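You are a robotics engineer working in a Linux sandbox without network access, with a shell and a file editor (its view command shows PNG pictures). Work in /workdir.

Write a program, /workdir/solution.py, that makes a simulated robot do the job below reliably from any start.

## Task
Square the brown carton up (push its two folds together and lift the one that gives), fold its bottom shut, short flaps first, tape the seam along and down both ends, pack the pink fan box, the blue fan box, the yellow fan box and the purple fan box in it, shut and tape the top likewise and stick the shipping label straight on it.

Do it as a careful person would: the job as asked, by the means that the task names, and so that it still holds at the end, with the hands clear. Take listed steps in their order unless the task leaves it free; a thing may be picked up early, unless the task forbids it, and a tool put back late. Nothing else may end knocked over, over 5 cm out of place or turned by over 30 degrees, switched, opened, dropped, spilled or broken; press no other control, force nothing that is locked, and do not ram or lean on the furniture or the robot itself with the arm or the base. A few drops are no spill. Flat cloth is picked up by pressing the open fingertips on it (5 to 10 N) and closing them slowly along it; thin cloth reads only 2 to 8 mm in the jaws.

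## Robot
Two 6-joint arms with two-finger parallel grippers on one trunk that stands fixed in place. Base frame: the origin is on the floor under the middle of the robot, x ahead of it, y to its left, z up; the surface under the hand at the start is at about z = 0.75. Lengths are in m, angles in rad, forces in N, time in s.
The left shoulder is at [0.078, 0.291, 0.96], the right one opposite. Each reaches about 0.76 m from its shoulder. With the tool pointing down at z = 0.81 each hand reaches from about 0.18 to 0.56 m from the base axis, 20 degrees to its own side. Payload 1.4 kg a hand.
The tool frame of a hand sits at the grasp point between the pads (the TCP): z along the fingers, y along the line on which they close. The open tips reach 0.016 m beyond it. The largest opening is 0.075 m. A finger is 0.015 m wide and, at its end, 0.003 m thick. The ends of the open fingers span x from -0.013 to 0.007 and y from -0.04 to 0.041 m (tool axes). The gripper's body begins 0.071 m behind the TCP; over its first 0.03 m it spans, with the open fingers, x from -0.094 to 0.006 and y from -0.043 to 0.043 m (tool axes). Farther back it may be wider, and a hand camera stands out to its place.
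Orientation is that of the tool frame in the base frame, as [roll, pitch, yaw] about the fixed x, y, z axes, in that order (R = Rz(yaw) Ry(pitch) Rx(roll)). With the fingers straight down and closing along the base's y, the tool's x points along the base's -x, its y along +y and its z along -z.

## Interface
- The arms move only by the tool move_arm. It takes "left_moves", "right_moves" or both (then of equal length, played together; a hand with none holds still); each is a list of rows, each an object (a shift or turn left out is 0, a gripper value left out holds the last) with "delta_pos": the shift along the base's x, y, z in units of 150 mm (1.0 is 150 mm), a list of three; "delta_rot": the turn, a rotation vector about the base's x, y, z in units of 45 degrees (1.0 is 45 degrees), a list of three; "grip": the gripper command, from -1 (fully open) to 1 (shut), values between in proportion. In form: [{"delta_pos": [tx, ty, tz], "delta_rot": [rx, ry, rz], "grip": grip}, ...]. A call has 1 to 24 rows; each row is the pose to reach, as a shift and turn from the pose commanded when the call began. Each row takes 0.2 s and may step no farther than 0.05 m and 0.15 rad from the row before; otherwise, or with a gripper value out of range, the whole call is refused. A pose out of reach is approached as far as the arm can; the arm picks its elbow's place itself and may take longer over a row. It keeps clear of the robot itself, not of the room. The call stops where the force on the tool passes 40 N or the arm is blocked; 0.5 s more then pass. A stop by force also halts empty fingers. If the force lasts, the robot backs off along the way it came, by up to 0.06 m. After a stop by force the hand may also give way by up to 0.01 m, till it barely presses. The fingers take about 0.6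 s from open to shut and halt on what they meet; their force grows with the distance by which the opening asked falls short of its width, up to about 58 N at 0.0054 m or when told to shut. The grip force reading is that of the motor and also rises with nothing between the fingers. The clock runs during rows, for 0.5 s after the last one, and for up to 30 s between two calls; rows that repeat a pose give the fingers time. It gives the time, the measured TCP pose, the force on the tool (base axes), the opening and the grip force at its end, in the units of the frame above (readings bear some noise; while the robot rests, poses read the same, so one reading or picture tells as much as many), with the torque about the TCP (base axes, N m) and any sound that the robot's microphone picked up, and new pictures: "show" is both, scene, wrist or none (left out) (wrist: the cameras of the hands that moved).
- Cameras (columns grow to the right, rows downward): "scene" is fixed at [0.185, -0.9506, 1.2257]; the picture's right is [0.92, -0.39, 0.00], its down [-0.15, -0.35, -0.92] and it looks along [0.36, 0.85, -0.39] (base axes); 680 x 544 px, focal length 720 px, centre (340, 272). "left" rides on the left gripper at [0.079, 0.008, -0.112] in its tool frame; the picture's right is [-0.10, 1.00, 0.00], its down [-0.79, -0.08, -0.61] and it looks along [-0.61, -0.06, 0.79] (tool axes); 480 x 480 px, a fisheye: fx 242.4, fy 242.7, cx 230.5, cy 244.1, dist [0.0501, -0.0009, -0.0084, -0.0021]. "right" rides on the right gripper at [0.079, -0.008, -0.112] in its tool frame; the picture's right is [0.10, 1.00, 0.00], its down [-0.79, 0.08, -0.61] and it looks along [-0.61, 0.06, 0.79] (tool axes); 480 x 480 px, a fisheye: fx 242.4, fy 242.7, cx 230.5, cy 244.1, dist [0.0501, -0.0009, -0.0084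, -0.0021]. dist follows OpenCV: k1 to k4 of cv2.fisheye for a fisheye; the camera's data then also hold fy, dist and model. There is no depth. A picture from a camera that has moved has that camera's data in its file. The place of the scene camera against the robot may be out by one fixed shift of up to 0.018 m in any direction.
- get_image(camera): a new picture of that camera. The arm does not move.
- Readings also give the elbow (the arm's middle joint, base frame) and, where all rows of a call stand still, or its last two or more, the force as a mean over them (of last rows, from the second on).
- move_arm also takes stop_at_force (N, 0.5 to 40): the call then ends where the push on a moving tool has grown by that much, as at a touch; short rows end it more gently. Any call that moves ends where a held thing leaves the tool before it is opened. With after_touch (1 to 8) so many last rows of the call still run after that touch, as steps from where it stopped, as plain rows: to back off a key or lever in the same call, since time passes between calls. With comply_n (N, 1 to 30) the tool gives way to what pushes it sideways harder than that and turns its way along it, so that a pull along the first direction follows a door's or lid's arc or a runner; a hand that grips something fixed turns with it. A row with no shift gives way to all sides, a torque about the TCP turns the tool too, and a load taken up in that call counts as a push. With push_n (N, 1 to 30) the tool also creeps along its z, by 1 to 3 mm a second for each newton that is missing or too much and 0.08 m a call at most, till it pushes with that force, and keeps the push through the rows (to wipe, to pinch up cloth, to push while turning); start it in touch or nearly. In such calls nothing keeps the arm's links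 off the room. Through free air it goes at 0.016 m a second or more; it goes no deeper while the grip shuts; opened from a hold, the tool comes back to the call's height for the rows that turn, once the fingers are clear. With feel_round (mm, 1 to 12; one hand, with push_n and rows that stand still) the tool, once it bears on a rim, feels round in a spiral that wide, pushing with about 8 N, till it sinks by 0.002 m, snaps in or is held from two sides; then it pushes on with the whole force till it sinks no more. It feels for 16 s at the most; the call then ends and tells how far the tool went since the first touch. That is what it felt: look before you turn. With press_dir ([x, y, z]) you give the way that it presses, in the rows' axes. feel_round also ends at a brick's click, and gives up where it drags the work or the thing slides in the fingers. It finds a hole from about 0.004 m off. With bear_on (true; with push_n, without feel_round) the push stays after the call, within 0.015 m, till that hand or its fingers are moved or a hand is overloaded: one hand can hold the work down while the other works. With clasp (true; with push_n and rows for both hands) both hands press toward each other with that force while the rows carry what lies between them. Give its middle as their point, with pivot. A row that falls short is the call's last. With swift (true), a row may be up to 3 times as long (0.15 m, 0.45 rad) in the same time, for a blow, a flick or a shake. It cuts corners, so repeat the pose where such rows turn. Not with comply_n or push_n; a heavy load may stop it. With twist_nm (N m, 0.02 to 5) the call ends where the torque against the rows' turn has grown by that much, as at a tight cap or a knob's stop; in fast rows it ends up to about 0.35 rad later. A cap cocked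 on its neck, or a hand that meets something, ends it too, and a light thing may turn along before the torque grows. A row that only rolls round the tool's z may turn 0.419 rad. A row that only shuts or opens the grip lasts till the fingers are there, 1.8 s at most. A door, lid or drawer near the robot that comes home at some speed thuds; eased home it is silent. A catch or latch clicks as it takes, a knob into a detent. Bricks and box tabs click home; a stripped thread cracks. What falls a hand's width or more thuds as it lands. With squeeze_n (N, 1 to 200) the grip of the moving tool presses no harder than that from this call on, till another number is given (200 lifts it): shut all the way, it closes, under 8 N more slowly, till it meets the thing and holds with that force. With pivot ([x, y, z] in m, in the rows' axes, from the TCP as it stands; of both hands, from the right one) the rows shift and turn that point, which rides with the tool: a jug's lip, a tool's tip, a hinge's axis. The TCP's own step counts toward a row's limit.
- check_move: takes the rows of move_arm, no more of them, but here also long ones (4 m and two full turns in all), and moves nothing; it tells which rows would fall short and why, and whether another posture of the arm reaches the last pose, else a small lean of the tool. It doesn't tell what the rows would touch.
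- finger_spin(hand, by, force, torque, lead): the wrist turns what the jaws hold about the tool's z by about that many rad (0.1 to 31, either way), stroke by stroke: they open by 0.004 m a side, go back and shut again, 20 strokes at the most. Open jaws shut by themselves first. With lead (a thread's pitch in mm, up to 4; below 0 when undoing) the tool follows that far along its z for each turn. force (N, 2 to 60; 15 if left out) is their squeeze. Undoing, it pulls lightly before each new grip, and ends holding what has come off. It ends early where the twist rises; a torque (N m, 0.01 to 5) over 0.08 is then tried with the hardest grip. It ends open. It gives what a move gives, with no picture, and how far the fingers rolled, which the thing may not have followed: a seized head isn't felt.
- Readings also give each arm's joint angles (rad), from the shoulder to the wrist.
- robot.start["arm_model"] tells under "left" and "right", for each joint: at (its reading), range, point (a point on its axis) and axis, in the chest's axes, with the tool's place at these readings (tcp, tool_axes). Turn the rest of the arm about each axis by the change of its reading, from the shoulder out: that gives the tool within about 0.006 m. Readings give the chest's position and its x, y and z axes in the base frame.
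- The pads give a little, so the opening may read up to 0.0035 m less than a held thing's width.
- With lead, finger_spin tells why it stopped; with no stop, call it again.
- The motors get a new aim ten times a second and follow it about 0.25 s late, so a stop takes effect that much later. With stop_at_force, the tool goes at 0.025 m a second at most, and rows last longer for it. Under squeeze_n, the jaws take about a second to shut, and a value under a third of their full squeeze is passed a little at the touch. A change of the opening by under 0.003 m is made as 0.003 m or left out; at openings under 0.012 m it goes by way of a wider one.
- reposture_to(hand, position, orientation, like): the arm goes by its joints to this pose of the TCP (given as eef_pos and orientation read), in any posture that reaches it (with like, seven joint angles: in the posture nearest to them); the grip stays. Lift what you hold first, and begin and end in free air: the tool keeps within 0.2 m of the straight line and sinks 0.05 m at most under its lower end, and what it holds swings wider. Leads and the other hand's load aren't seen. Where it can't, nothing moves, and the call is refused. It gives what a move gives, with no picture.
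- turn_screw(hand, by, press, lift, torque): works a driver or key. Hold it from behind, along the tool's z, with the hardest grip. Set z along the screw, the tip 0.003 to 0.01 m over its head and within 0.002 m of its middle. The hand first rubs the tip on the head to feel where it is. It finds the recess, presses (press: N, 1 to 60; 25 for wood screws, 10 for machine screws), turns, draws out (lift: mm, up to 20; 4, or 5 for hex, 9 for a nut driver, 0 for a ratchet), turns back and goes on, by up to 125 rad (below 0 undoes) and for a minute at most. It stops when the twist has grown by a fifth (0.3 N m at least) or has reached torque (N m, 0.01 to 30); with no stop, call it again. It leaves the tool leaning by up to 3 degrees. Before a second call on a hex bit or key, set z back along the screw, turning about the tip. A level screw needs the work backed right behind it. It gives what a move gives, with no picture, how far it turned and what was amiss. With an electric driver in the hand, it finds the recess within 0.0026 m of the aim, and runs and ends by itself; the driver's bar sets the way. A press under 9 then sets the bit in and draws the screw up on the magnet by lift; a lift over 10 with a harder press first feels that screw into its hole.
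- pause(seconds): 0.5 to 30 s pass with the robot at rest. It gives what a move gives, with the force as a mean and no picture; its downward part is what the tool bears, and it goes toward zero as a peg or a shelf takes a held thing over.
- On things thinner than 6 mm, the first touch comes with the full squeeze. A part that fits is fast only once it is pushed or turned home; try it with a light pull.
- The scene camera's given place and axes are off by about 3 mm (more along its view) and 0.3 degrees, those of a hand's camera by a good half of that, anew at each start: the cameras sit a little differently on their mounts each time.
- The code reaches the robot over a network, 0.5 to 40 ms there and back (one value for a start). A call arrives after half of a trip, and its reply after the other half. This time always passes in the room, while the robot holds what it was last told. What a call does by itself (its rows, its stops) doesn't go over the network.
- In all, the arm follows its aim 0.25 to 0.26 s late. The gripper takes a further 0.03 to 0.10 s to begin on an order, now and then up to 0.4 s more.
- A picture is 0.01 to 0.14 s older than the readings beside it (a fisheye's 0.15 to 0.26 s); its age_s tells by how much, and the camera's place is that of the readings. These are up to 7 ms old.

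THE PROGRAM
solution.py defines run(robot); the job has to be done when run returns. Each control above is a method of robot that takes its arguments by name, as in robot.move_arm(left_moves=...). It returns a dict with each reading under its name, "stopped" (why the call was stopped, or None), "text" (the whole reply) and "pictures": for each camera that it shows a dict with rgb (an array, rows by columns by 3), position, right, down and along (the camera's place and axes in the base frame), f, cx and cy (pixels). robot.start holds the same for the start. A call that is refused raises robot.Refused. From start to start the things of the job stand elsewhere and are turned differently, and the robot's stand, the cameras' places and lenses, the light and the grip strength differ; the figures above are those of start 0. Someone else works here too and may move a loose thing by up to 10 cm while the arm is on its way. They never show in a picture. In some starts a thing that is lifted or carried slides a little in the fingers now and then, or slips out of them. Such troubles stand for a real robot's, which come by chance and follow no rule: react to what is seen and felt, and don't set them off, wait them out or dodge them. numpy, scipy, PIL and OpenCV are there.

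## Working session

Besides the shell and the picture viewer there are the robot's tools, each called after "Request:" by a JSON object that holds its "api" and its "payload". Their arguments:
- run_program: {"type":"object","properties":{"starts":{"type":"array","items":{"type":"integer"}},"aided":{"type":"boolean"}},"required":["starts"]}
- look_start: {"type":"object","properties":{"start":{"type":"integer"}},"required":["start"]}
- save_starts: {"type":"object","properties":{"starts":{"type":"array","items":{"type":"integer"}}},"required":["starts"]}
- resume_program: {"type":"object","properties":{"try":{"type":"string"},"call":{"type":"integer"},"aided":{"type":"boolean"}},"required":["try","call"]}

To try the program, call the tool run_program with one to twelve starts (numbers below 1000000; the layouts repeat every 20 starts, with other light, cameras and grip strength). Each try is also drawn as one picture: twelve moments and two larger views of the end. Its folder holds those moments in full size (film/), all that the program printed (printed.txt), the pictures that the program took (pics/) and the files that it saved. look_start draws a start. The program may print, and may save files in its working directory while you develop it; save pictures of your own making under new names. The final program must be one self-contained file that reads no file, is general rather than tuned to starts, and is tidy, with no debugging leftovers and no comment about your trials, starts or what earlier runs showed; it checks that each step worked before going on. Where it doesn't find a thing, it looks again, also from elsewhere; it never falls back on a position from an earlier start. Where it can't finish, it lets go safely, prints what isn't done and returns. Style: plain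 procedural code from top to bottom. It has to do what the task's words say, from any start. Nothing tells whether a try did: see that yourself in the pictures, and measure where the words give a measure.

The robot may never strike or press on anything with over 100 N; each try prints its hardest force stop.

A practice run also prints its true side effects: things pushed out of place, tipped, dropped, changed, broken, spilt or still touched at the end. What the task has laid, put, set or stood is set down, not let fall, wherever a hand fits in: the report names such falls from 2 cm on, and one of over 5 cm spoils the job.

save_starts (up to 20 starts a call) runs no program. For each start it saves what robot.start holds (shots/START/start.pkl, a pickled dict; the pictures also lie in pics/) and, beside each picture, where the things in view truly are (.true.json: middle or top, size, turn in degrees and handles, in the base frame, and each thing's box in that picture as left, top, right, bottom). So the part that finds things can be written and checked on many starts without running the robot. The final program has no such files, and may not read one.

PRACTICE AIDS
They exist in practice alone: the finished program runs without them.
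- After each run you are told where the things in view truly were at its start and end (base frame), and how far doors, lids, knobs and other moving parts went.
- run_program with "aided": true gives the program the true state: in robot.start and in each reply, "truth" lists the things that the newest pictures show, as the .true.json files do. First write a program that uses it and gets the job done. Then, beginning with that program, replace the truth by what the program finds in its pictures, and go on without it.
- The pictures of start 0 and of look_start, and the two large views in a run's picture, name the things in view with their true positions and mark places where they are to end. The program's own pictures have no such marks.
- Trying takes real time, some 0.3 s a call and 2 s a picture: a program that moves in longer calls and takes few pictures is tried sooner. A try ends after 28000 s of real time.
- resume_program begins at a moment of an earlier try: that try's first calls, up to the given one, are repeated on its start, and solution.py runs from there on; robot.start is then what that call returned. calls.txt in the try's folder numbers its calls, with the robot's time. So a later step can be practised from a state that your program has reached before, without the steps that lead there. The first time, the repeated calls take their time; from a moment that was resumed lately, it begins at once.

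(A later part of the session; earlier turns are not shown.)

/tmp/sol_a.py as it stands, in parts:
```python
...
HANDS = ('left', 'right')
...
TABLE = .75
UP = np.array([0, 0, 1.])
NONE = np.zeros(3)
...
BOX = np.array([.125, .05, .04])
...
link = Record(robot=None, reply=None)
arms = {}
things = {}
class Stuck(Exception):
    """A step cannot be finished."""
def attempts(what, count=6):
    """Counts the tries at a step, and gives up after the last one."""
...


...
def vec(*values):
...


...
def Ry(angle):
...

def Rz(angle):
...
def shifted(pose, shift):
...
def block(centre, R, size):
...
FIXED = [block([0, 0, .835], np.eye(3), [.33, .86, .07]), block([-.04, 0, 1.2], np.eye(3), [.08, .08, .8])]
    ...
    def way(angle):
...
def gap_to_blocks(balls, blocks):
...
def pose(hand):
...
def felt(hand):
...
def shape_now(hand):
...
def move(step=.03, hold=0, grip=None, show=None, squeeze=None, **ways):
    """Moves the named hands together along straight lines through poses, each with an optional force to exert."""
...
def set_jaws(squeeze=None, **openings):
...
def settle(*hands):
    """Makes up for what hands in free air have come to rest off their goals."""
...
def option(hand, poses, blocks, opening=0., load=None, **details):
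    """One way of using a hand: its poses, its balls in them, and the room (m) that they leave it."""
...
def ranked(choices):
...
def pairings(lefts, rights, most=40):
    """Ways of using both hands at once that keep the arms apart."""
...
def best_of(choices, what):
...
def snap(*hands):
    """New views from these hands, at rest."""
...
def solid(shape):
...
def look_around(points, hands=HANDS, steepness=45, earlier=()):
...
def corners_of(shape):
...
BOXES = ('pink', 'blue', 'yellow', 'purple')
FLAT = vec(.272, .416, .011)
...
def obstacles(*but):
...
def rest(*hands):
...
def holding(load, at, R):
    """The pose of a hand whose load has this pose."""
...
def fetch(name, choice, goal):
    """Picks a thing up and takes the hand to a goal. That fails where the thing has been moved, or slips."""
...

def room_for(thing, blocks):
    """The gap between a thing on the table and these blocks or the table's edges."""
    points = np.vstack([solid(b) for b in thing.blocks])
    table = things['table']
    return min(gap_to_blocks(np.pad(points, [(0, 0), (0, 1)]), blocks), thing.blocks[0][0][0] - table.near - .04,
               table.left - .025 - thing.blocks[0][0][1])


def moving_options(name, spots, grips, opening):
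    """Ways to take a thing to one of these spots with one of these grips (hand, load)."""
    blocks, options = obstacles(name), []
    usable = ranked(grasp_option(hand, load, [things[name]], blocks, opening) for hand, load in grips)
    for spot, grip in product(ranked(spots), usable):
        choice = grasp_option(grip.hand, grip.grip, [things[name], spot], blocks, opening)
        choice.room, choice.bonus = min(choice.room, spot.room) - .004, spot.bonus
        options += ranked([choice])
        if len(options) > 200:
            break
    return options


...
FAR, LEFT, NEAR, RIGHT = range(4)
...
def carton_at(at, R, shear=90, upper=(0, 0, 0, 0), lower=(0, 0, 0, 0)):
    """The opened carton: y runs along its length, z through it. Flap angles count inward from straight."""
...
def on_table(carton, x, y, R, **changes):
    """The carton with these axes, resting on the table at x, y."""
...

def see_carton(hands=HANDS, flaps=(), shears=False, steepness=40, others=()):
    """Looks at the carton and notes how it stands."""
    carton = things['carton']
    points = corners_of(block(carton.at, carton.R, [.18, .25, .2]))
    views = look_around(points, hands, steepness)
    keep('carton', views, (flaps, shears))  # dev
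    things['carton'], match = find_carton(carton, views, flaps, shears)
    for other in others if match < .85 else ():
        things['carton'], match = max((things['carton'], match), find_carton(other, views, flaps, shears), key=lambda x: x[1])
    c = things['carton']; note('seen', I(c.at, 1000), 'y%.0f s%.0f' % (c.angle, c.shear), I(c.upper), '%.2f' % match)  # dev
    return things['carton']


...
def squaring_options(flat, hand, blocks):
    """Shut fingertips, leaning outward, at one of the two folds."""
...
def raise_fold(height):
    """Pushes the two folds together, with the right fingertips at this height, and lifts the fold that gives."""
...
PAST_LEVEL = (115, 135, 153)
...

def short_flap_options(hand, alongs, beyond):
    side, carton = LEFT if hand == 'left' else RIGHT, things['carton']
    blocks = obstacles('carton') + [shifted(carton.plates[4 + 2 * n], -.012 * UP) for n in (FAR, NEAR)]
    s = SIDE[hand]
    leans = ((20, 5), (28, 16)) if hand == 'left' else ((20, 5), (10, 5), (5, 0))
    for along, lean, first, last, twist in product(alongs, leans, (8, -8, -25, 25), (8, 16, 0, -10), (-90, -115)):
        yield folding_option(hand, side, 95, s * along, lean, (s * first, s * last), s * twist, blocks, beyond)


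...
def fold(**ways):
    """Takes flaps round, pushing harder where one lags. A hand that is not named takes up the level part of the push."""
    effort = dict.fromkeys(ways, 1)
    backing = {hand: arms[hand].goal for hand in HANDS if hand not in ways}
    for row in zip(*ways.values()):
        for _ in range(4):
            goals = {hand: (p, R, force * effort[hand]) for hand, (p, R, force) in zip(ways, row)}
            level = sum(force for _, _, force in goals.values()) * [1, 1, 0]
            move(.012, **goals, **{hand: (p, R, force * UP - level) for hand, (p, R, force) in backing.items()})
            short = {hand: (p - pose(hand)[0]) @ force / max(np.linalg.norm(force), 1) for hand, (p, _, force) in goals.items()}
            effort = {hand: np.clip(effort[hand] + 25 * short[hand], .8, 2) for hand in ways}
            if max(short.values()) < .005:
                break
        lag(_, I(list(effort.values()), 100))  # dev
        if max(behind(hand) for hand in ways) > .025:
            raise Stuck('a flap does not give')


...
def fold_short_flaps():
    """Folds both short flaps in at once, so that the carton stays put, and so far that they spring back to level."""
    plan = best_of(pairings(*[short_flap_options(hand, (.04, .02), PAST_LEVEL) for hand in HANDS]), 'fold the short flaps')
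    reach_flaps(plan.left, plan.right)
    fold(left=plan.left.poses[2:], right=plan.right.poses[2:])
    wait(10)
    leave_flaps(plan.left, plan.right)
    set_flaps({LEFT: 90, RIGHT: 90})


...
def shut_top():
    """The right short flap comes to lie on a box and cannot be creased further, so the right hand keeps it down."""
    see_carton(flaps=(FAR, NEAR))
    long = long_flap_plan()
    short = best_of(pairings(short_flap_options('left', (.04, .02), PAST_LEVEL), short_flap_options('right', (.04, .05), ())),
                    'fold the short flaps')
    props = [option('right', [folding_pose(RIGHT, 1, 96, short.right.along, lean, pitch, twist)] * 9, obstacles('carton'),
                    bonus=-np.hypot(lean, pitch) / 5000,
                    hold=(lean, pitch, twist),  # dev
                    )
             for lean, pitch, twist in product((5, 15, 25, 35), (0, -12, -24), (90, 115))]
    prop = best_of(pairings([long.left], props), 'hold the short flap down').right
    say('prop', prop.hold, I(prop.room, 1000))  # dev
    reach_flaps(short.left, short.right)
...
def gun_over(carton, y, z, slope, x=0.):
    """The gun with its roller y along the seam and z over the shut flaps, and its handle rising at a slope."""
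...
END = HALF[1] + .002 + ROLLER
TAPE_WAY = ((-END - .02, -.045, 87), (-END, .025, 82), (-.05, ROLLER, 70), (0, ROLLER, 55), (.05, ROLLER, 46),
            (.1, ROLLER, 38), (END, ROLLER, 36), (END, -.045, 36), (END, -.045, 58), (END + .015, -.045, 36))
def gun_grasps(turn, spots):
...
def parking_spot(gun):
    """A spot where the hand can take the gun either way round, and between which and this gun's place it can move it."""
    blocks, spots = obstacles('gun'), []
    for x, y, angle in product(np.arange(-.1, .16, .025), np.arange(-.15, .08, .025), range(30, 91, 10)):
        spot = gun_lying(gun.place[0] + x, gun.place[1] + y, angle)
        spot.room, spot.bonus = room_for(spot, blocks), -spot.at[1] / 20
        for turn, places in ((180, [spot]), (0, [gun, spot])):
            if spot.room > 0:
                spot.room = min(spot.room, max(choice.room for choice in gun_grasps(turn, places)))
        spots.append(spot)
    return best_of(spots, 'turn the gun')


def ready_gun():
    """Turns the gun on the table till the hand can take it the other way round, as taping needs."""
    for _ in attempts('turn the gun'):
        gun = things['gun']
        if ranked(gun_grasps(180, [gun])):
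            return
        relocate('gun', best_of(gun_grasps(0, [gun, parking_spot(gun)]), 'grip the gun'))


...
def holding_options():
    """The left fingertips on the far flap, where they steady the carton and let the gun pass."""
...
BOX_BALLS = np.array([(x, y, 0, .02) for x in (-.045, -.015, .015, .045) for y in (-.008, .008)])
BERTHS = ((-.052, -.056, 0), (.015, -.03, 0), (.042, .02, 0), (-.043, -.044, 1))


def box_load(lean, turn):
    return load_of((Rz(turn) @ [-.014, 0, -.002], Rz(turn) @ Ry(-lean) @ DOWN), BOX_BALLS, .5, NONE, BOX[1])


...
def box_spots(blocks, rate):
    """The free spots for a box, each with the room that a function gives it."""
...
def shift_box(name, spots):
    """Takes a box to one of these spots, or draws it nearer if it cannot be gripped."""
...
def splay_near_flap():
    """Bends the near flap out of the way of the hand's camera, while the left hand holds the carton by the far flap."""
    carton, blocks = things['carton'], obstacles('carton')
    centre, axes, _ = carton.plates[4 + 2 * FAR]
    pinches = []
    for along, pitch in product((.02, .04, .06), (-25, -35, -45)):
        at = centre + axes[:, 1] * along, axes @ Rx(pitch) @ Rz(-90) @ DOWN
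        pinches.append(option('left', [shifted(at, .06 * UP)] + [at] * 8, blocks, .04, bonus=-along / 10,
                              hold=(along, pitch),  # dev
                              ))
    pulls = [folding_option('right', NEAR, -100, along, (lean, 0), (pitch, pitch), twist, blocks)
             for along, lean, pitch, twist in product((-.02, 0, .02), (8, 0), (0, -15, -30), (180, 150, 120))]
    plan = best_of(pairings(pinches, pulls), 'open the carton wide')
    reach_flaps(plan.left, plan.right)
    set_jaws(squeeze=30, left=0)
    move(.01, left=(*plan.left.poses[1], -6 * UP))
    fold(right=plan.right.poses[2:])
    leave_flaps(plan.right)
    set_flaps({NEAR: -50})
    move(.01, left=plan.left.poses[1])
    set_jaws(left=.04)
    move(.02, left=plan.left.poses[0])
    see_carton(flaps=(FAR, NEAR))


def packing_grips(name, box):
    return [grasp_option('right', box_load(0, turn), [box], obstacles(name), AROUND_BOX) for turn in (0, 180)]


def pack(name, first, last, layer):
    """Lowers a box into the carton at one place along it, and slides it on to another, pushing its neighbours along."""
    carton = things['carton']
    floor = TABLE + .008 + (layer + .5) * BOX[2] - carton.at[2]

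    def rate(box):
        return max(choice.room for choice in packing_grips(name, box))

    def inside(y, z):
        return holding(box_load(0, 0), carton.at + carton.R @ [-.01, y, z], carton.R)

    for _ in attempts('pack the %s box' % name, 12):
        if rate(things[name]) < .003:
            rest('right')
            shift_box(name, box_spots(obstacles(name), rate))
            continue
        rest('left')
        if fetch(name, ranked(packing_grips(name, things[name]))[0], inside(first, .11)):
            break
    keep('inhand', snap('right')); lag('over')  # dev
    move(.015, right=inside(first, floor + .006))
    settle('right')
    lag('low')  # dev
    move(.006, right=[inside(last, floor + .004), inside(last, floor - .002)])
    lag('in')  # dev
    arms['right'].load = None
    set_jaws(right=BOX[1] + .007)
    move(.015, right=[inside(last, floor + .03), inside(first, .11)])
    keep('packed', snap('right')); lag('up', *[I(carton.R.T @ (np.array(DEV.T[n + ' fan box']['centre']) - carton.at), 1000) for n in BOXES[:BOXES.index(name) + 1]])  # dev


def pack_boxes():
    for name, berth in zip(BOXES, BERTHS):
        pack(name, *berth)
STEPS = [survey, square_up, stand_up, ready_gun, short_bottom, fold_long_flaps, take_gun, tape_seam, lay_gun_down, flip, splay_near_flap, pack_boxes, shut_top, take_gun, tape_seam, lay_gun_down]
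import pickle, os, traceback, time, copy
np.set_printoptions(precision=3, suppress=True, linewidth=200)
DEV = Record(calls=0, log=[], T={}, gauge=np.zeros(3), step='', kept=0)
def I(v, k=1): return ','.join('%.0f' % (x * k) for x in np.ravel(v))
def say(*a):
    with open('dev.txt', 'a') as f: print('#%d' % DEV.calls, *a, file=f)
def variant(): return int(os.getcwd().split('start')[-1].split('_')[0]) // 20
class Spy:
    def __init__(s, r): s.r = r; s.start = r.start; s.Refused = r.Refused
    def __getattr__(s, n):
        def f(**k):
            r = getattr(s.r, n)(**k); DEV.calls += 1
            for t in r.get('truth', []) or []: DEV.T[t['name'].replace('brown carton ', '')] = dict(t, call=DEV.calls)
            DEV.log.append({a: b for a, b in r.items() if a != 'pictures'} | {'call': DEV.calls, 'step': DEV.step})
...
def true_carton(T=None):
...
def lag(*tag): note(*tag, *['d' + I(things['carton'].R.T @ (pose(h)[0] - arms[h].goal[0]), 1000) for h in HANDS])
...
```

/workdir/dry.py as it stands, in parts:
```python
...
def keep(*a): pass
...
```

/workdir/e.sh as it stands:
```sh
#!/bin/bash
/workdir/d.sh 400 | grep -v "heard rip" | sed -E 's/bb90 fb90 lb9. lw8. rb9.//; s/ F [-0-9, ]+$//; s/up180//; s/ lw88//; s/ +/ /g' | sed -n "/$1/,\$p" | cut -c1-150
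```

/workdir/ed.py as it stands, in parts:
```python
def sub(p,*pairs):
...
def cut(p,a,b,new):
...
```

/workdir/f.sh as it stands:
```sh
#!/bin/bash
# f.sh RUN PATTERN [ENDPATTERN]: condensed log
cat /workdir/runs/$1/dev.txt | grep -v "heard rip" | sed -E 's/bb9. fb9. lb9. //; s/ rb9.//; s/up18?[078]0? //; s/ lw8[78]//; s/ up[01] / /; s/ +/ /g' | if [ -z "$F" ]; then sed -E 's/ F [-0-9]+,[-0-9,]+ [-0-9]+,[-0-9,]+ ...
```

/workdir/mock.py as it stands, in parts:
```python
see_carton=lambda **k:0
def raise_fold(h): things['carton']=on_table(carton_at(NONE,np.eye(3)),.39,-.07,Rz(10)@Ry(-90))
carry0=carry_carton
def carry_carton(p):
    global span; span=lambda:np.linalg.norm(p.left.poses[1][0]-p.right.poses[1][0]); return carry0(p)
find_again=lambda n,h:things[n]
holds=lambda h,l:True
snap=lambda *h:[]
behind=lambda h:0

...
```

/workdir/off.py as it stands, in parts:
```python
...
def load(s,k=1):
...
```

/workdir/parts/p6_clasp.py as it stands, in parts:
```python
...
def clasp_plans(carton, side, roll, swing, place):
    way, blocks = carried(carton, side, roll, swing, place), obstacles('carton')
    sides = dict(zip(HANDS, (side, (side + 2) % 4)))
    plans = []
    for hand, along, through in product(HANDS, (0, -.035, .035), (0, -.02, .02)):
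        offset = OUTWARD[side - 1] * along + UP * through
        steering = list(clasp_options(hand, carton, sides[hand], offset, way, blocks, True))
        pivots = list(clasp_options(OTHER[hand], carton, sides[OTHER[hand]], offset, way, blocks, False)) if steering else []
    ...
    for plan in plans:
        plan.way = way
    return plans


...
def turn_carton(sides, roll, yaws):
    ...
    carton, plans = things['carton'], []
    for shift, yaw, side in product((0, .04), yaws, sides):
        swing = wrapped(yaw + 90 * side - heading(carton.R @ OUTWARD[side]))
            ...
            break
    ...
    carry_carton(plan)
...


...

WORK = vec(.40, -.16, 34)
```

```bash
cd /workdir && python3 - <<'E'
from ed import *
cut('p4_things.py','def room_for(','def moving_options','''def gap_of(some, others):
    """The gap between two sets of blocks."""
    return min(gap_to_blocks(np.pad(np.vstack([solid(shape) for shape in a]), [(0, 0), (0, 1)]), b)
               for a, b in ((some, others), (others, some)))


def room_for(thing, blocks):
    """The gap between a thing on the table and these blocks or the table's edges."""
    table, (x, y, _) = things['table'], thing.blocks[0][0]
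    edge = min(x - table.near - .04, table.left - .025 - y)
    return min(edge, gap_of(thing.blocks, blocks)) if edge > 0 else edge


def aside(thing):
    """How far a thing lies from where the carton is to be squared and worked on."""
    gap = min(np.linalg.norm(solid(shape)[:, :2] - link.work[:2], axis=1).min() for shape in thing.blocks) - .185
    if hasattr(things['carton'], 'plates'):
        return gap
    return min(gap, gap_of(thing.blocks, [block(things['carton'].at, things['carton'].R, FLAT + [0, .12, .2])]))


''')
sub('p8_tape.py',"room_for(spot, blocks), -spot.at[1] / 20","min(room_for(spot, blocks), aside(spot)), -spot.at[1] / 20",
"        if ranked(gun_grasps(180, [gun])):","        if aside(gun) > -.01 and ranked(gun_grasps(180, [gun])):")
sub('p6_clasp.py','WORK[','link.work[','WORK = vec(.40, -.16, 34)\n','',
'''    plans = []
    for hand, along, through in product(HANDS, (0, -.035, .035), (0, -.02, .02)):
''','''    room = min(gap_of(carton_at(*step, 90, carton.upper, carton.lower).plates, blocks + FIXED) for step in way[2:])
    plans = []
    for hand, along, through in product(HANDS, (0, -.035, .035), (0, -.02, .02)) if room > 0 else ():
''','        plan.way = way\n','        plan.way, plan.room = way, min(plan.room, room)\n',
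'product((0, .04), yaws, sides)','product(((0, 0), (0, .04), (.03, .04), (-.03, .04), (.02, .08)), yaws, sides)','link.work[:2] + [0, shift]','link.work[:2] + shift')
sub('p5_carton.py','def see_carton(hands=HANDS, flaps=(), shears=False, steepness=40, others=()):','def see_carton(hands=HANDS, flaps=(), shears=False, others=()):',
'views = look_around(points, hands, steepness)','views = look_around(points, hands, 60, look_around(points, hands, 35))')
sub('p7_flaps.py',"[shifted(carton.plates[4 + 2 * n], -.012 * UP) for n in (FAR, NEAR)]","[carton.plates[4 + 2 * FAR], shifted(carton.plates[4 + 2 * NEAR], -.012 * UP)]",
"def short_flap_options(hand, alongs, beyond):","def short_flap_options(hand, beyond):",
"for along, lean, first, last, twist in product(alongs, leans,","for lean, first, last, twist in product(leans,","s * along, lean, (s","s * .042, lean, (s",
"short_flap_options(hand, (.04, .02), PAST_LEVEL)","short_flap_options(hand, PAST_LEVEL)",
"""short_flap_options('left', (.04, .02), PAST_LEVEL), short_flap_options('right', (.04, .05), ())),
                    'fold""","short_flap_options('left', PAST_LEVEL), short_flap_options('right', ())), 'fold",
"""            move(.012, **goals, **{hand: (p, R, force * UP - level) for hand, (p, R, force) in backing.items()})
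""","""            if not move(.012, **goals, **{hand: (p, R, force * UP - level) for hand, (p, R, force) in backing.items()}):
                raise Stuck('a flap is jammed')
""")
sub('p9_pack.py',"[-.014, 0, -.002]","[-.014, 0, .006]","box_load(0, turn)","box_load(-3, turn)","box_load(0, 0)","box_load(-3, 0)","NEAR, -100, along","NEAR, -108, along","{NEAR: -50}","{NEAR: -57}")
cut('p9_pack.py','def pack(name',None,'''def inside(y, z):
    """The right hand with a box at y along the carton and z over its floor."""
    carton = things['carton']
    return holding(box_load(-3, 0), vec(*carton.at[:2], TABLE + .008 + BOX[2] / 2) + carton.R @ [-.01, y, z], carton.R)


def pack(name, first, last, floor):
    """Lowers a box into the carton at one place along it, and slides it on to another, pushing its neighbours along."""
    def rate(box):
        return max(choice.room for choice in packing_grips(name, box))

    for _ in attempts('pack the %s box' % name, 12):
        if rate(things[name]) < .003:
            rest('right')
            shift_box(name, box_spots(obstacles(name), rate))
            continue
        rest('left')
        if fetch(name, ranked(packing_grips(name, things[name]))[0], inside(first, .135)):
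            break
    keep('inhand', snap('right'))  # dev
    move(.015, right=inside(first, floor + .006))
    settle('right')
    move(.006, right=[inside(last, floor + .004), inside(last, floor - .003)])
    lag('in')  # dev
    arms['right'].load = None
    set_jaws(right=BOX[1] + .007)
    move(.015, right=[inside(last, floor + .03), inside(first, .135)])
    keep('packed', snap('right')); lag('up', *[I(things['carton'].R.T @ (np.array(DEV.T[n + ' fan box']['centre']) - true_carton()[0]), 1000) for n in BOXES[:BOXES.index(name) + 1] if true_carton()])  # dev


def close_up_row():
    """Pushes the boxes on the floor together, which leaves room to crease the left flap."""
    move(.015, grip={'right': .002}, right=[inside(.05, .135), inside(.07, .03)])
    move(.008, right=[inside(.07, 0), inside(.038, 0), inside(.06, .01)])
    move(.015, right=inside(.04, .135))


def pack_boxes():
    for name, (first, last, floor) in zip(BOXES, BERTHS):
        if floor:
            close_up_row()
        pack(name, first, last, floor)


def make_room():
    """Chooses where to work on the carton, and moves the boxes and the gun out of the way."""
    def room(place):
        carton = on_table(carton_at(NONE, np.eye(3)), *place[:2], Rz(place[2]))
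        return min(gap_of(carton.plates, things['label'].blocks + things['leaflet'].blocks), place[0] - things['table'].near - .09, .03)

    link.work = vec(*max(WORK_PLACES, key=room))
    say('work', link.work, I([aside(things[n]) for n in BOXES], 1000))  # dev
    for name in BOXES:
        for _ in attempts('move the %s box aside' % name):
            if aside(things[name]) > -.008:
                break
            shift_box(name, box_spots(obstacles(name), aside))
    rest('left')
    ready_gun()
''')
sub('p9_pack.py',"(-.043, -.044, 1))\n","(-.043, -.044, BOX[2]))\nWORK_PLACES = ((.4, -.16, 34), (.42, -.16, 37), (.38, -.16, 31), (.38, -.13, 34), (.37, -.16, 30), (.36, -.1, 34))\n")
E
echo 'STEPS = [survey, make_room, square_up, stand_up, short_bottom, fold_long_flaps, take_gun, tape_seam, lay_gun_down, flip, splay_near_flap, pack_boxes, shut_top, take_gun, tape_seam, lay_gun_down]' > parts/pz_run.py
python3 - <<'E'
s=open('/workdir/mock.py').read()
s=s.replace("see_carton=lambda **k:0","def see_carton(**k):\n    c=things['carton']; look_around(corners_of(block(c.at,c.R,[.18,.25,.2])),k.get('hands',HANDS),60)")
s=s.replace("def raise_fold(h): things['carton']=on_table(carton_at(NONE,np.eye(3)),.39,-.07,Rz(10)@Ry(-90))","""def raise_fold(h):
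    f=things['carton']; P=ranked(p for p in pairings(*[squaring_options(f,hand,obstacles('carton')) for hand in HANDS]) if abs(p.left.x-p.right.x)<.02); say('SQ',I(best_of(P,'square').room,1000))
    things['carton']=on_table(carton_at(NONE,np.eye(3)),*(f.at+f.R@[0,.086,0])[:2],f.R@Ry(-90)); return True""")
s=s.replace("holds=lambda h,l:True","holds=lambda h,l:True\nsettle=lambda *h:0\nnote=lag=lambda *a:0")
open('/workdir/mock.py','w').write(s)
E
cat > scan.sh <<'E'
#!/bin/bash
export SOL=/tmp/sol_a.py OMP_NUM_THREADS=1 OPENBLAS_NUM_THREADS=1
python3 dry.py "$(cat mock.py)" $1 > /tmp/dry_$1.txt 2>&1
echo $1 $(grep -h "SQ\|work \[" /tmp/dry_$1.txt | cut -d' ' -f2-) drags $(grep -c drag /tmp/dry_$1.txt) clasps $(grep clasp /tmp/dry_$1.txt | cut -d' ' -f3) $(tail -2 /tmp/dry_$1.txt | sed 's/FAIL Stuck there is no//; s/:[0-9]*//g; s/best_of//'| cut -c1-130)
E
./mk.py 15; cp solution.py /tmp/sol_a.py; (seq 0 19 | xargs -P2 -n1 ./scan.sh > /tmp/scan.txt 2>&1 &) ; sleep 570; sort -n /tmp/scan.txt
```

```text
0 work [ 0.4 -0.16 34. ] -31,67,-13,43 SQ 31 drags 0 clasps 33 38 11 14 27 28 #237 clear way for the right hand pack_boxes pack shift_box relocate fetch travel route
1 work [ 0.4 -0.16 34. ] -26,-52,34,65 drags 2 clasps #50 room to reach the pink box make_room shift_box drag
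2 work [ 0.38 -0.13 34. ] -26,55,95,165 SQ 26 drags 1 clasps 17 20 19 7 15 #395 END t=872
3 work [ 0.36 -0.1 34. ] 10,86,12,-29 SQ 7 drags 0 clasps 18 20 10 13 11 #393 END t=839
4 work [ 0.4 -0.16 34. ] -12,-24,83,58 SQ 29 drags 1 clasps 34 11 28 11 #397 END t=848
5 work [ 0.42 -0.16 37. ] -33,63,116,69 drags 0 clasps #58 room to turn the gun make_room ready_gun parking_spot
6 work [ 0.38 -0.16 31. ] 7,85,-13,81 SQ 19 drags 0 clasps 15 6 18 7 16 16 #396 END t=873
7 work [ 0.4 -0.16 34. ] -27,99,34,26 SQ 18 drags 1 clasps 33 11 20 11 #388 END t=834
8 work [ 0.4 -0.16 34. ] -19,78,107,88 SQ 12 drags 0 clasps 36 11 11 27 14 #393 END t=858
9 work [ 0.4 -0.16 34. ] -19,9,49,163 SQ 7 drags 0 clasps 31 11 10 27 17 #395 END t=859
10 work [ 0.4 -0.16 34. ] 3,39,3,40 SQ 31 drags 1 clasps 38 11 10 9 #377 END t=821
11 work [ 0.4 -0.16 34. ] 6,86,86,47 SQ 8 drags 0 clasps 28 11 10 13 #372 END t=805
12 work [ 0.4 -0.16 34. ] -42,43,-105,12 drags 1 clasps #57 clear way for the left hand make_room shift_box drag travel route
13 work [ 0.4 -0.16 34. ] -14,91,-9,75 SQ 31 drags 1 clasps 12 11 10 27 9 #413 END t=915
14 work [ 0.42 -0.16 37. ] 2,86,45,11 SQ 10 drags 2 clasps 37 6 9 28 #384 END t=840
15 work [ 0.42 -0.16 37. ] -45,82,73,50 drags 0 clasps #58 room to turn the gun make_room ready_gun parking_spot
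16 work [ 0.37 -0.16 30. ] -30,18,-12,72 drags 1 clasps #47 room to reach the pink box make_room shift_box drag
17 work [ 0.4 -0.16 34. ] 5,143,86,17 drags 0 clasps #48 room to turn the gun make_room ready_gun parking_spot
18 work [ 0.42 -0.16 37. ] -9,105,22,102 drags 0 clasps #58 room to turn the gun make_room ready_gun parking_spot
19 work [ 0.4 -0.16 34. ] -53,73,-108,69 SQ 11 drags 0 clasps 28 38 11 14 19 9 #395 END t=867
```

Request:
{"api": "run_program", "payload": {"starts": [27,4,10], "aided": true}}

```text
start 27: the program ran to its end; ended at 674 s after 327 calls; force stops 0; side effects: ec carton front bottom is still touched; picture: runs/058_start27/film.png
truly, at the start (base frame, m): brown carton middle [0.376, -0.057, 0.752], turned -81.0 degrees; pink fan box middle [0.393, 0.149, 0.77], turned 171.0 degrees; brown carton inside top [0.332, -0.064, 0.838], turned -81.0 degrees; blue fan box middle [0.352, 0.269, 0.77], turned 172.0 degrees; yellow fan box middle [0.578, 0.168, 0.77], turned -1.0 degrees; purple fan box middle [0.614, -0.007, 0.77], turned -91.0 degrees; shipping label middle [0.702, -0.299, 0.825], turned -86.0 degrees; brown carton right bottom flap middle [0.318, -0.273, 0.755], turned to -0.0 degrees (shut 90.0, open 0.0); brown carton back bottom flap middle [0.309, -0.239, 0.762], turned to 0.0 degrees (shut 90.0, open 0.0); brown carton right wall middle [0.407, -0.26, 0.755], turned to 2.0 degrees (shut 90.0, open 0.0); brown carton back wall middle [0.402, -0.225, 0.762], turned to 178.0 degrees (shut 90.0, open 0.0); small pink plug middle [0.325, -0.714, 0.754], turned 0.0 degrees; small black plug middle [0.369, -0.714, 0.754], turned 0.0 degrees; small white plug middle [0.413, -0.714, 0.754], turned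 0.0 degrees; red tape gun middle [0.558, -0.481, 0.779], turned -12.0 degrees; brown carton right top flap middle [0.496, -0.246, 0.755], turned to -0.0 degrees (shut 90.0, open 0.0)
truly, at the end (base frame, m): brown carton middle [0.315, -0.21, 0.886], turned -53.0 degrees; pink fan box middle [0.314, 0.175, 0.77], turned -180.0 degrees; brown carton inside top [0.385, -0.158, 0.931], turned -53.0 degrees; blue fan box middle [0.352, 0.269, 0.77], turned 172.0 degrees; yellow fan box middle [0.578, 0.168, 0.77], turned -1.0 degrees; purple fan box middle [0.614, -0.007, 0.77], turned -91.0 degrees; shipping label middle [0.702, -0.299, 0.825], turned -86.0 degrees; brown carton front bottom flap middle [0.35, -0.184, 0.937], turned to 90.2 degrees (shut 90.0, open 0.0); brown carton back bottom flap middle [0.423, -0.137, 0.937], turned to 90.1 degrees (shut 90.0, open 0.0); brown carton back wall middle [0.458, -0.112, 0.886], turned to 92.3 degrees (shut 90.0, open 0.0); brown carton left bottom flap middle [0.338, -0.099, 0.933], turned to 90.0 degrees (shut 90.0, open 0.0); brown carton right bottom flap middle [0.435, -0.223, 0.929], turned to 95.6 degrees (shut 90.0, open 0.0); brown carton left wall middle [0.314, -0.063, 0.886], turned to 87.7 degrees (shut 90.0, open 0.0); brown carton right wall middle [0.459, -0.258, 0.886], turned to 87.7 degrees (shut 90.0, open 0.0); brown carton back top flap middle [0.458, -0.112, 0.793], turned to 0.9 degrees (shut 90.0, open 0.0); brown carton front top flap middle [0.317, -0.209, 0.793], turned to 2.5 degrees (shut 90.0, open 0.0)
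truly, parts that move: brown carton right bottom flap turns from 90 (shut) to 0 (open) degrees: -0 at the start, -0 to 164.4 on the way, 95.6 at the end; brown carton back bottom flap turns from 90 (shut) to 0 (open) degrees: 0 at the start, 0 to 90.5 on the way, 90.1 at the end; brown carton right wall turns from 90 (shut) to 0 (open) degrees: 2 at the start, 2 to 132.7 on the way, 87.7 at the end; brown carton back wall turns from 90 (shut) to 0 (open) degrees: 178 at the start, 47.3 to 178 on the way, 92.3 at the end; brown carton right top flap turns from 90 (shut) to 0 (open) degrees: -0 at the start, -0 to 1.2 on the way, 1.2 at the end; brown carton left top flap turns from 90 (shut) to 0 (open) degrees: 0 at the start, 0 to 1.2 on the way, 1.2 at the end; brown carton left wall turns from 90 (shut) to 0 (open) degrees: 2 at the start, 2 to 132.7 on the way, 87.7 at the end; brown carton front top flap turns from 90 (shut) to 0 (open) degrees: 0 at the start, -3.7 to 10.2 on the way, 2.5 at the end

start 4: the program ran to its end; ended at 437 s after 218 calls; force stops 0; side effects: ec carton front bottom is still touched; ec gun is still touched; picture: runs/058_start4/film.png
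truly, at the start (base frame, m): brown carton middle [0.428, 0.013, 0.752], turned -91.0 degrees; pink fan box middle [0.398, 0.213, 0.77], turned 1.0 degrees; brown carton inside top [0.384, 0.014, 0.838], turned -91.0 degrees; blue fan box middle [0.551, 0.199, 0.77], turned 1.0 degrees; yellow fan box middle [0.678, 0.098, 0.77], turned -98.0 degrees; purple fan box middle [0.611, 0.278, 0.77], turned 176.0 degrees; shipping label middle [0.774, -0.289, 0.825], turned -117.0 degrees; brown carton back bottom flap middle [0.332, -0.155, 0.762], turned to 0.0 degrees (shut 90.0, open 0.0); brown carton right bottom flap middle [0.335, -0.19, 0.755], turned to -0.0 degrees (shut 90.0, open 0.0); brown carton back wall middle [0.426, -0.157, 0.762], turned to 178.0 degrees (shut 90.0, open 0.0); brown carton right wall middle [0.425, -0.192, 0.755], turned to 2.0 degrees (shut 90.0, open 0.0); brown carton front bottom flap middle [0.334, 0.015, 0.752], turned to 0.0 degrees (shut 90.0, open 0.0); brown carton left bottom flap middle [0.339, 0.05, 0.759], turned to 0.0 degrees (shut 90.0, open 0.0); brown carton left wall middle [0.429, 0.048, 0.759], turned to 2.0 degrees (shut 90.0, open 0.0); brown carton back top flap middle [0.52, -0.158, 0.762], turned to 0.0 degrees (shut 90.0, open 0.0); brown carton right top flap middle [0.515, -0.193, 0.755], turned to -0.0 degrees (shut 90.0, open 0.0)
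truly, at the end (base frame, m): brown carton middle [0.33, -0.201, 0.886], turned -61.0 degrees; pink fan box middle [0.38, 0.278, 0.77], turned 0.0 degrees; brown carton inside top [0.406, -0.16, 0.931], turned -61.0 degrees; blue fan box middle [0.506, 0.306, 0.77], turned -91.0 degrees; yellow fan box middle [0.678, 0.098, 0.77], turned -98.0 degrees; purple fan box middle [0.611, 0.278, 0.77], turned 176.0 degrees; shipping label middle [0.774, -0.289, 0.825], turned -117.0 degrees; brown carton left bottom flap middle [0.368, -0.094, 0.931], turned to 92.5 degrees (shut 90.0, open 0.0); brown carton back bottom flap middle [0.447, -0.144, 0.937], turned to 90.4 degrees (shut 90.0, open 0.0); brown carton front bottom flap middle [0.368, -0.181, 0.937], turned to 90.4 degrees (shut 90.0, open 0.0); red tape gun middle [0.46, -0.261, 1.1], turned -65.0 degrees; brown carton left wall middle [0.349, -0.056, 0.886], turned to 87.7 degrees (shut 90.0, open 0.0); brown carton back wall middle [0.485, -0.124, 0.886], turned to 92.3 degrees (shut 90.0, open 0.0); brown carton right bottom flap middle [0.447, -0.231, 0.926], turned to 99.1 degrees (shut 90.0, open 0.0); brown carton left top flap middle [0.349, -0.056, 0.796], turned to -0.0 degrees (shut 90.0, open 0.0); brown carton right wall middle [0.466, -0.269, 0.886], turned to 87.7 degrees (shut 90.0, open 0.0)
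truly, parts that move: brown carton back bottom flap turns from 90 (shut) to 0 (open) degrees: 0 at the start, 0 to 90.5 on the way, 90.4 at the end; brown carton right bottom flap turns from 90 (shut) to 0 (open) degrees: -0 at the start, -0 to 162.2 on the way, 99.1 at the end; brown carton back wall turns from 90 (shut) to 0 (open) degrees: 178 at the start, 47 to 178 on the way, 92.3 at the end; brown carton right wall turns from 90 (shut) to 0 (open) degrees: 2 at the start, 2 to 133 on the way, 87.7 at the end; brown carton front bottom flap turns from 90 (shut) to 0 (open) degrees: 0 at the start, 0 to 90.4 on the way, 90.4 at the end; brown carton left bottom flap turns from 90 (shut) to 0 (open) degrees: 0 at the start, 0 to 147.8 on the way, 92.5 at the end; brown carton left wall turns from 90 (shut) to 0 (open) degrees: 2 at the start, 2 to 133 on the way, 87.7 at the end; brown carton back top flap turns from 90 (shut) to 0 (open) degrees: 0 at the start, 0 to 2.6 on the way, 2.6 at the end

start 10: the program ran to its end; ended at 1054 s after 555 calls; force stops 0; side effects: ec carton left top is still touched; ec carton back top is still touched; picture: runs/058_start10/film.png
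truly, at the start (base frame, m): brown carton middle [0.421, -0.031, 0.752], turned -96.0 degrees; pink fan box middle [0.337, 0.195, 0.77], turned 4.0 degrees; brown carton inside top [0.376, -0.027, 0.838], turned -96.0 degrees; blue fan box middle [0.51, 0.236, 0.77], turned 23.0 degrees; yellow fan box middle [0.634, 0.054, 0.77], turned -28.0 degrees; purple fan box middle [0.65, 0.192, 0.77], turned 79.0 degrees; shipping label middle [0.716, -0.307, 0.825], turned -120.0 degrees; brown carton back bottom flap middle [0.31, -0.191, 0.762], turned to 0.0 degrees (shut 90.0, open 0.0); brown carton front bottom flap middle [0.327, -0.022, 0.752], turned to 0.0 degrees (shut 90.0, open 0.0); brown carton left bottom flap middle [0.335, 0.013, 0.759], turned to 0.0 degrees (shut 90.0, open 0.0); brown carton right bottom flap middle [0.311, -0.226, 0.755], turned to -0.0 degrees (shut 90.0, open 0.0); brown carton back wall middle [0.404, -0.2, 0.762], turned to 178.0 degrees (shut 90.0, open 0.0); brown carton left wall middle [0.424, 0.004, 0.759], turned to 2.0 degrees (shut 90.0, open 0.0); brown carton back top flap middle [0.497, -0.209, 0.762], turned to 0.0 degrees (shut 90.0, open 0.0); brown carton front top flap middle [0.514, -0.04, 0.752], turned to 0.0 degrees (shut 90.0, open 0.0); brown carton left top flap middle [0.514, -0.005, 0.759], turned to 0.0 degrees (shut 90.0, open 0.0)
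truly, at the end (base frame, m): brown carton middle [0.314, -0.203, 0.802], turned 124.0 degrees; pink fan box middle [0.426, -0.225, 0.777], turned -140.0 degrees; brown carton inside top [0.386, -0.154, 0.758], turned 124.0 degrees; blue fan box middle [0.396, -0.184, 0.777], turned -141.0 degrees; yellow fan box middle [0.366, -0.14, 0.776], turned -141.0 degrees; purple fan box middle [0.397, -0.197, 0.817], turned 37.0 degrees; shipping label middle [0.716, -0.307, 0.825], turned -120.0 degrees; brown carton back top flap middle [0.441, -0.109, 0.893], turned to 21.5 degrees (shut 90.0, open 0.0); brown carton left top flap middle [0.427, -0.218, 0.843], turned to 97.5 degrees (shut 90.0, open 0.0); brown carton left wall middle [0.453, -0.252, 0.802], turned to 87.8 degrees (shut 90.0, open 0.0); brown carton front top flap middle [0.285, -0.222, 0.878], turned to -53.8 degrees (shut 90.0, open 0.0); brown carton left bottom flap middle [0.427, -0.217, 0.755], turned to 89.7 degrees (shut 90.0, open 0.0); brown carton right top flap middle [0.341, -0.085, 0.843], turned to 98.0 degrees (shut 90.0, open 0.0); brown carton back wall middle [0.454, -0.1, 0.802], turned to 92.2 degrees (shut 90.0, open 0.0); brown carton back bottom flap middle [0.418, -0.124, 0.752], turned to 90.0 degrees (shut 90.0, open 0.0); brown carton right wall middle [0.316, -0.05, 0.802], turned to 87.8 degrees (shut 90.0, open 0.0)
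truly, parts that move: brown carton back bottom flap turns from 90 (shut) to 0 (open) degrees: 0 at the start, 0 to 90.4 on the way, 90 at the end; brown carton front bottom flap turns from 90 (shut) to 0 (open) degrees: 0 at the start, 0 to 90.3 on the way, 90 at the end; brown carton left bottom flap turns from 90 (shut) to 0 (open) degrees: 0 at the start, 0 to 148.1 on the way, 89.7 at the end; brown carton right bottom flap turns from 90 (shut) to 0 (open) degrees: -0 at the start, -0 to 158 on the way, 89.7 at the end; brown carton back wall turns from 90 (shut) to 0 (open) degrees: 178 at the start, 46.6 to 178 on the way, 92.2 at the end; brown carton left wall turns from 90 (shut) to 0 (open) degrees: 2 at the start, 2 to 133.4 on the way, 87.8 at the end; brown carton back top flap turns from 90 (shut) to 0 (open) degrees: 0 at the start, -0.8 to 21.5 on the way, 21.5 at the end; brown carton front top flap turns from 90 (shut) to 0 (open) degrees: 0 at the start, -106.6 to 1.1 on the way, -53.8 at the end
```

```bash
cd /workdir && cat > g.sh <<'E'
#!/bin/bash
# g.sh RUNNUMBER: events and ends of all starts
for d in /workdir/runs/$1_start*; do echo "--- ${d##*/}"; awk '/ == /{s=$4} /STOP|!!|FAIL|END|thud|REPLAY/{print s, $0}' $d/dev.txt | sed -E 's/; the commanded pose.*//; s/stopped in row [0-9]+ //; s/!! the [a-z]+ [a-z]+ the/!!/; s/ best_of:[0-9]+//' | cut -c1-170 | tail -${2:-8}; done
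E
chmod +x g.sh; ./g.sh 058
```

```text
--- 058_start10
pack_boxes #334 STOP (left hand): the held thing left the tool
pack_boxes #447 !! right forearm leant on something, up to 8 N
shut_top #555 FAIL Stuck a flap does not give shut_top:1560 fold:1473
--- 058_start27
splay_near_flap #326 STOP (left hand): the arm was blocked (hand on something outside)
splay_near_flap #327 FAIL Stuck a flap does not give splay_near_flap:1771 fold:1473
--- 058_start4
tape_seam #218 FAIL Stuck there is no room to steady the carton tape_seam:1664
```

```bash
cd /workdir && ./f.sh 058_start27 "== 9" "== 10" | sed 's/bb90 fb90//' | cut -c1-110; ./f.sh 058_start4 "== 5" | grep -v "^#[0-9]* [0-3] "; grep seen runs/058_start4/dev.txt | tail -1 | cut -c1-80;  ./f.sh 058_start10 "== 11" "== 12" | grep " in \| up "| sed 's/bb90.*//'; F=1 ./f.sh 058_start10 "== 12" | sed 's/bb90 fb90//; s/lb90//; s/C [-0-9,]* //' | tail -14
```

```text
#232 == 9 flip t=469
#241 seen 392,-163,887 y30 s87 90,90,90,90 0.90 C 388,-163,886 y30/0 rb100
#241 turn 50 (0, 0)
#241 clasp 10 ((-60, -55, 45), '0,35,0') ((225, 41, 0), '0,35,0') 0.002
#248 [1] 0.5 5 3,1,-7 0,-3,1 C 388,-164,886 y30/0 old rb100
#249 [1] 7.0 3 1,0,-5 0,-3,1 C 388,-164,886 y30/0 old rb100
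#250 [2] 7.0 4 4,2,-15 0,2,-1 C 388,-162,918 y29/14 up165 old rb100
#251 [3, 4, 5, 6] 7.0 2 -6,4,-13 3,-5,-5 C 422,-212,974 y25/54 up119 old
#252 [7] 7.0 1 1,-1,9 0,-2,3 C 422,-215,942 y26/43 up129 old
#261 seen 399,-163,875 y49 s90 90,90,90,90 0.95 C 420,-217,940 y28/43 up131 old
#261 turn 60 (0, 0)
#261 clasp 19 ((180, -41, 0), '0,-35,0') ((-30, -40, -90), '0,-35,0') 0.075
#266 [1] 0.5 0 -1,0,-5 1,-2,0 C 394,-164,874 y-225/89 up90 old
#267 [1] 7.0 -1 -1,1,-4 2,-1,5 C 394,-164,874 y-236/89 up90 old
#268 [2] 7.0 -0 -1,1,-11 3,-2,-1 C 395,-165,920 y-135/89 up89
#269 [3, 4, 5, 6] 7.0 -1 -4,1,-4 2,-1,-0 C 355,-138,1010 y-124/31 up34 old
#270 [7] 7.0 -9 13,-12,37 -2,9,25 C 351,-134,865 y-122/-69 up69 old
#279 seen 455,-212,874 y48 s90 90,90,90,90 0.93 C 390,-154,874 y-225/-88 up90
#279 turn 50 (0, 0)
#279 clasp 18 ((-60, -55, 45), '0,0,0') ((300, 32, 0), '0,0,0') 0.002
#286 [1] 0.5 2 1,-0,-7 -2,0,-1 C 390,-154,874 y-234/-88 up90 old
#287 [1] 7.0 -4 -1,-2,-7 -2,5,-2 C 390,-152,874 y-225/-87 up90 old bb90 bt5 fb90 ft4 lb90
#288 [2] 7.0 -3 -1,-1,-19 -4,8,-3 C 392,-148,894 y-214/-85 up89 old bb90 bt5 fb90 ft4 lb90
#289 [3, 4, 5, 6] 7.0 -8 -10,-1,-21 3,0,1 C 350,-109,1012 y59/-23 up153 old bb90 bt5 fb90 ft10 lb90
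#290 [7] 7.0 -9 -6,-4,1 2,1,7 C 350,-111,963 y61/-53 up127 old bb90 bt12 fb90 lb90
#301 seen 397,-163,803 y-129 s93 90,90,90,90 0.94 C 392,-162,886 y51/0
#301 turn 34.0 (0, 0)
#301 clasp 13 ((285, -41, 0), '0,35,0') ((-30, -40, -90), '0,35,0') 0.075
#308 [1] 0.5 4 5,1,9 -0,0,-2 C 392,-162,886 y51/0 old
#309 [1] 7.0 -2 1,-1,10 2,1,-1 C 391,-163,887 y52/0 old
#310 [2] 7.0 -2 -8,2,-11 -0,-1,-6 C 395,-168,914 y52/13 up166 old  ft6 lb90
#311 [3, 4, 5, 6] 7.0 -5 -13,3,-1 -1,-4,-10 C 406,-162,917 y46/15 up164 old  ft8 lb90
#312 [7] 7.0 -7 -9,-1,18 2,-1,-1 C 402,-152,888 y44/1 up177 old  ft8 lb90
#321 seen 393,-159,803 y37 s87 0,0,0,0 0.92 C 387,-160,886 y37/0
#321 == 10 splay_near_flap t=659
#174 == 5 fold_long_flaps t=359
#174 fold left (0.035, (25, 8), (-55, -36), -90) 43
#175 fold right (0.03, (42, 42), (-15, -15), 150) 49
#199 spread d12,-1,2 d-3,1,1 C 412,-160,886 y29/0
#200 straddle d9,-3,6 d-4,0,0 C 412,-160,886 y29/0
#201 alone d6,-2,5 d-0,1,-4 C 410,-161,886 y29/0
#201 == 6 take_gun t=398
#204 again gun 1 0.81 10,-8,3
#206 pick gun 0,-1,-0 0,-0,1 17
#213 == 7 tape_seam t=424
#214 -136,-45,87,0,0 at 1,-138,-44 h-1,1,-7 d5,-3,5 d1,-0,1 C 408,-162,886 y29/0
#215 -136,-45,87,5,0 at -0,-133,-46 h-2,1,-7 d5,-2,5 d-0,2,-1 C 408,-162,886 y29/0
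#216 -136,-10,87,4,0 at -4,-134,-15 h-1,0,-8 d5,-1,3 d-1,1,-6 C 408,-162,886 y29/0
#217 -112,25,70,0,0 at 0,-109,25 h-1,0,-7 d5,-2,5 d0,1,0 C 408,-162,886 y29/0
#218 -102,12,73,0,9 at -4,-107,9 h-1,-0,-7 d4,-3,5 d-1,-2,-4 C 408,-162,886 y29/0
#218 FAIL Stuck there is no room to steady the carton tape_seam:1664 best_of:495
#174 seen 404,-164,887 y27 s88 0,90,0,90 0.98 C 412,-162,886 y27/0 up180  lb95 l
#334 STOP stopped in row 10 (left hand): the held thing left the tool; the commanded pose is now the measured one
#358 in d2,-1,-0 d6,2,6 C 381,-154,802 y-144/0 old 
#361 up -6,-56,-25 d1,-1,-0 d-1,-2,-4 C 381,-154,802 y-144/0 old 
#398 in d1,-1,3 d4,6,8 C 384,-151,802 y-146/0 old 
#401 up -10,-83,-25 -11,-22,-26 d1,-1,3 d-0,0,-4 C 384,-151,802 y-146/0 
#442 in d2,-5,6 d1,9,9 C 384,-151,802 y-146/0 old 
#445 up -10,-84,-25 -10,-31,-25 -8,26,-26 d2,-5,6 d1,2,-5 C 384,-151,802 y-146/0 old 
#447 !! the right fo the right forearm leant on something, up to 8 N
#509 in d2,-3,5 d2,1,1 C 385,-151,802 y-146/0 old 
#512 up -11,-84,-25 -11,-33,-25 -9,20,-26 -17,-45,15 d1,-3,5 d-2,-0,-5 C 385,-151,802 y-146/0 old 
#532 0 125,111 d-2,-3,2 d0,1,-3 y-146/0  ft-54  lt64 rt61 F -2,2,3 0,-2,3
#533 0 126,102 d1,-6,2 d1,3,-3 y-146/0  ft-54  lt80 rt76 F -1,3,3 1,-1,4
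#534 0 128,95 d-0,-10,-0 d-0,4,-3 y-146/0  ft-54  lt95 rt92 F 0,-0,4 -2,-0,3
#535 prop d-1,-10,-1 d1,6,-4 y-146/0  ft-54  lt97 rt92 F -0,-1,3 -2,1,16
#536 0 105 d-0,-9,-2 d1,6,-4 y-146/0  ft-54  lt97 rt113 F 2,-4,3 -3,3,17
#537 0 88 d1,2,-7 d1,6,-4 y-146/0  ft-54  lt97 rt142 F 3,-3,0 -2,4,17
#538 0 80 d2,3,-4 d2,6,-4 y-146/0  ft-54  lt97 rt161 F 5,-6,1 -2,5,16
#540 out d-0,-3,1 d1,6,-4 y-146/0 old  ft-54  lt97 rt98 F 1,-2,1 -1,0,15
#540 fold left (0.02, (25, 8), (-45, -36), -90) 79
#546 0 100 d1,-0,-6 d1,6,-4 y-146/0 old  ft-54  lt97 rt98 F 0,-1,-0 -1,1,16
#547 0 100 d2,-1,-6 d1,5,-4 y-146/0 old bb90 bt18 fb90 ft-54  lt98 rt98 F 7,4,2 -5,-4,16
#551 3 200 d13,-0,-2 d-0,6,-4 y-146/0 old bb90 bt21 fb90 ft-54  lt97 rt98 F 11,8,7 -11,-6,15
#555 3 200 d27,0,7 d1,5,-4 y-146/0 old bb90 bt22 fb90 ft-54  lt98 rt98 F 9,11,12 -6,-5,16
#555 FAIL Stuck a flap does not give shut_top:1560 fold:1473
```

```bash
cd /workdir && python3 - <<'E'
from off import *
load('058_start10',11); c=things['carton']; print(I(c.at,1000),c.angle,c.upper)
L=pickle.load(open('runs/058_start10/log.pkl','rb'))
for r in L:
    if r['call'] in (356,357,358,359,397,398,399,441,442,443,446,447):
        link.reply=r; B=shape_now('right'); p,R=pose('right')
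        print(r['call'],I(c.R.T@(p-c.at),1000),'F',I(c.R.T@felt('right')),'M',I(c.R.T@r['right_moment'],100),'wrist',I(c.R.T@(B[0,-17,:3]-c.at),1000),'gaps',[(I(gap_to_blocks(B,[c.plates[4+2*s]]),1000),np.argmin([gap_to_blocks(B[:,i:i+1],[c.plates[4+2*s]]) for i in range(B.shape[1])])-B.shape[1]) for s in (0,1,2)])
load('058_start4',7)
for x,y in ((.4,-.16),(.42,-.16),(.38,-.16),(.38,-.13),(.36,-.1)):
  out=[]
  for a in range(22,52,4):
    things['carton']=c=on_table(carton_at(NONE,np.eye(3),upper=[90]*4),x,y,Rz(a)); l=arms['right'].load
    g=option('right',[holding(l,*gun_over(c,*p)) for p in TAPE_WAY],obstacles('carton'),l.width,l)
    try: h=max(o.room for o in holding_options())
    except Exception: h=-.099
    out.append('%d:%s'%(a,I([g.room,h],1000)))
  print(x,y,*out)
E
```

```text
399,-155,803 36.24786846940577 [np.float64(0.006085952415760265), np.float64(0.0), np.float64(-56.69954980045162), np.float64(0.0)]
356 -24,-53,-9 F 0,0,-1 M 1,1,3 wrist 75,-70,169 gaps [('1', np.int64(-17)), ('125', np.int64(-31)), ('34', np.int64(-18))]
357 -24,-52,-12 F -0,0,-1 M 6,2,-4 wrist 75,-69,166 gaps [('-2', np.int64(-17)), ('124', np.int64(-31)), ('31', np.int64(-18))]
358 -18,-54,-16 F -1,2,-1 M -0,-2,2 wrist 77,-70,164 gaps [('-5', np.int64(-17)), ('126', np.int64(-31)), ('28', np.int64(-18))]
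359 -18,-57,-16 F 0,0,-0 M 3,-4,4 wrist 77,-71,165 gaps [('-4', np.int64(-17)), ('124', np.int64(-31)), ('28', np.int64(-18))]
397 -24,16,-12 F -1,-1,-1 M 1,6,2 wrist 78,8,165 gaps [('-4', np.int64(-17)), ('55', np.int64(-31)), ('32', np.int64(-18))]
398 -20,-24,-14 F -1,1,1 M -2,1,1 wrist 78,-38,165 gaps [('-4', np.int64(-17)), ('96', np.int64(-31)), ('31', np.int64(-18))]
399 -20,-22,-14 F -1,2,1 M -1,2,0 wrist 78,-37,164 gaps [('-5', np.int64(-17)), ('90', np.int64(-31)), ('31', np.int64(-18))]
441 -23,43,-13 F -1,-1,-1 M -3,6,0 wrist 79,39,165 gaps [('-4', np.int64(-17)), ('28', np.int64(-31)), ('32', np.int64(-18))]
442 -23,29,-13 F -2,1,1 M -4,1,0 wrist 78,22,164 gaps [('-5', np.int64(-17)), ('43', np.int64(-31)), ('31', np.int64(-18))]
443 -19,28,-14 F -0,0,2 M -4,-3,-3 wrist 80,21,165 gaps [('-5', np.int64(-17)), ('40', np.int64(-31)), ('30', np.int64(-18))]
446 -26,73,10 F -2,0,-0 M -2,-5,-1 wrist 78,71,187 gaps [('13', np.int64(-35)), ('3', np.int64(-25)), ('51', np.int64(-18))]
447 -20,60,-13 F -1,0,-0 M -4,-7,-0 wrist 81,57,165 gaps [('-5', np.int64(-17)), ('16', np.int64(-25)), ('32', np.int64(-18))]
0.4 -0.16 22:39,-5 26:43,-0 30:47,6 34:41,26 38:30,36 42:23,37 46:12,38 50:3,38
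0.42 -0.16 22:44,-4 26:49,-0 30:53,3 34:57,19 38:46,33 42:41,37 46:33,37 50:24,38
0.38 -0.16 22:34,-2 26:37,1 30:37,11 34:25,31 38:14,36 42:2,38 46:-9,38 50:-18,38
0.38 -0.13 22:33,-1 26:36,-2 30:38,5 34:25,14 38:14,33 42:3,37 46:-8,38 50:-18,38
0.36 -0.1 22:27,-5 26:31,-2 30:25,-1 34:8,7 38:-3,20 42:-12,35 46:-25,38 50:-39,38
```

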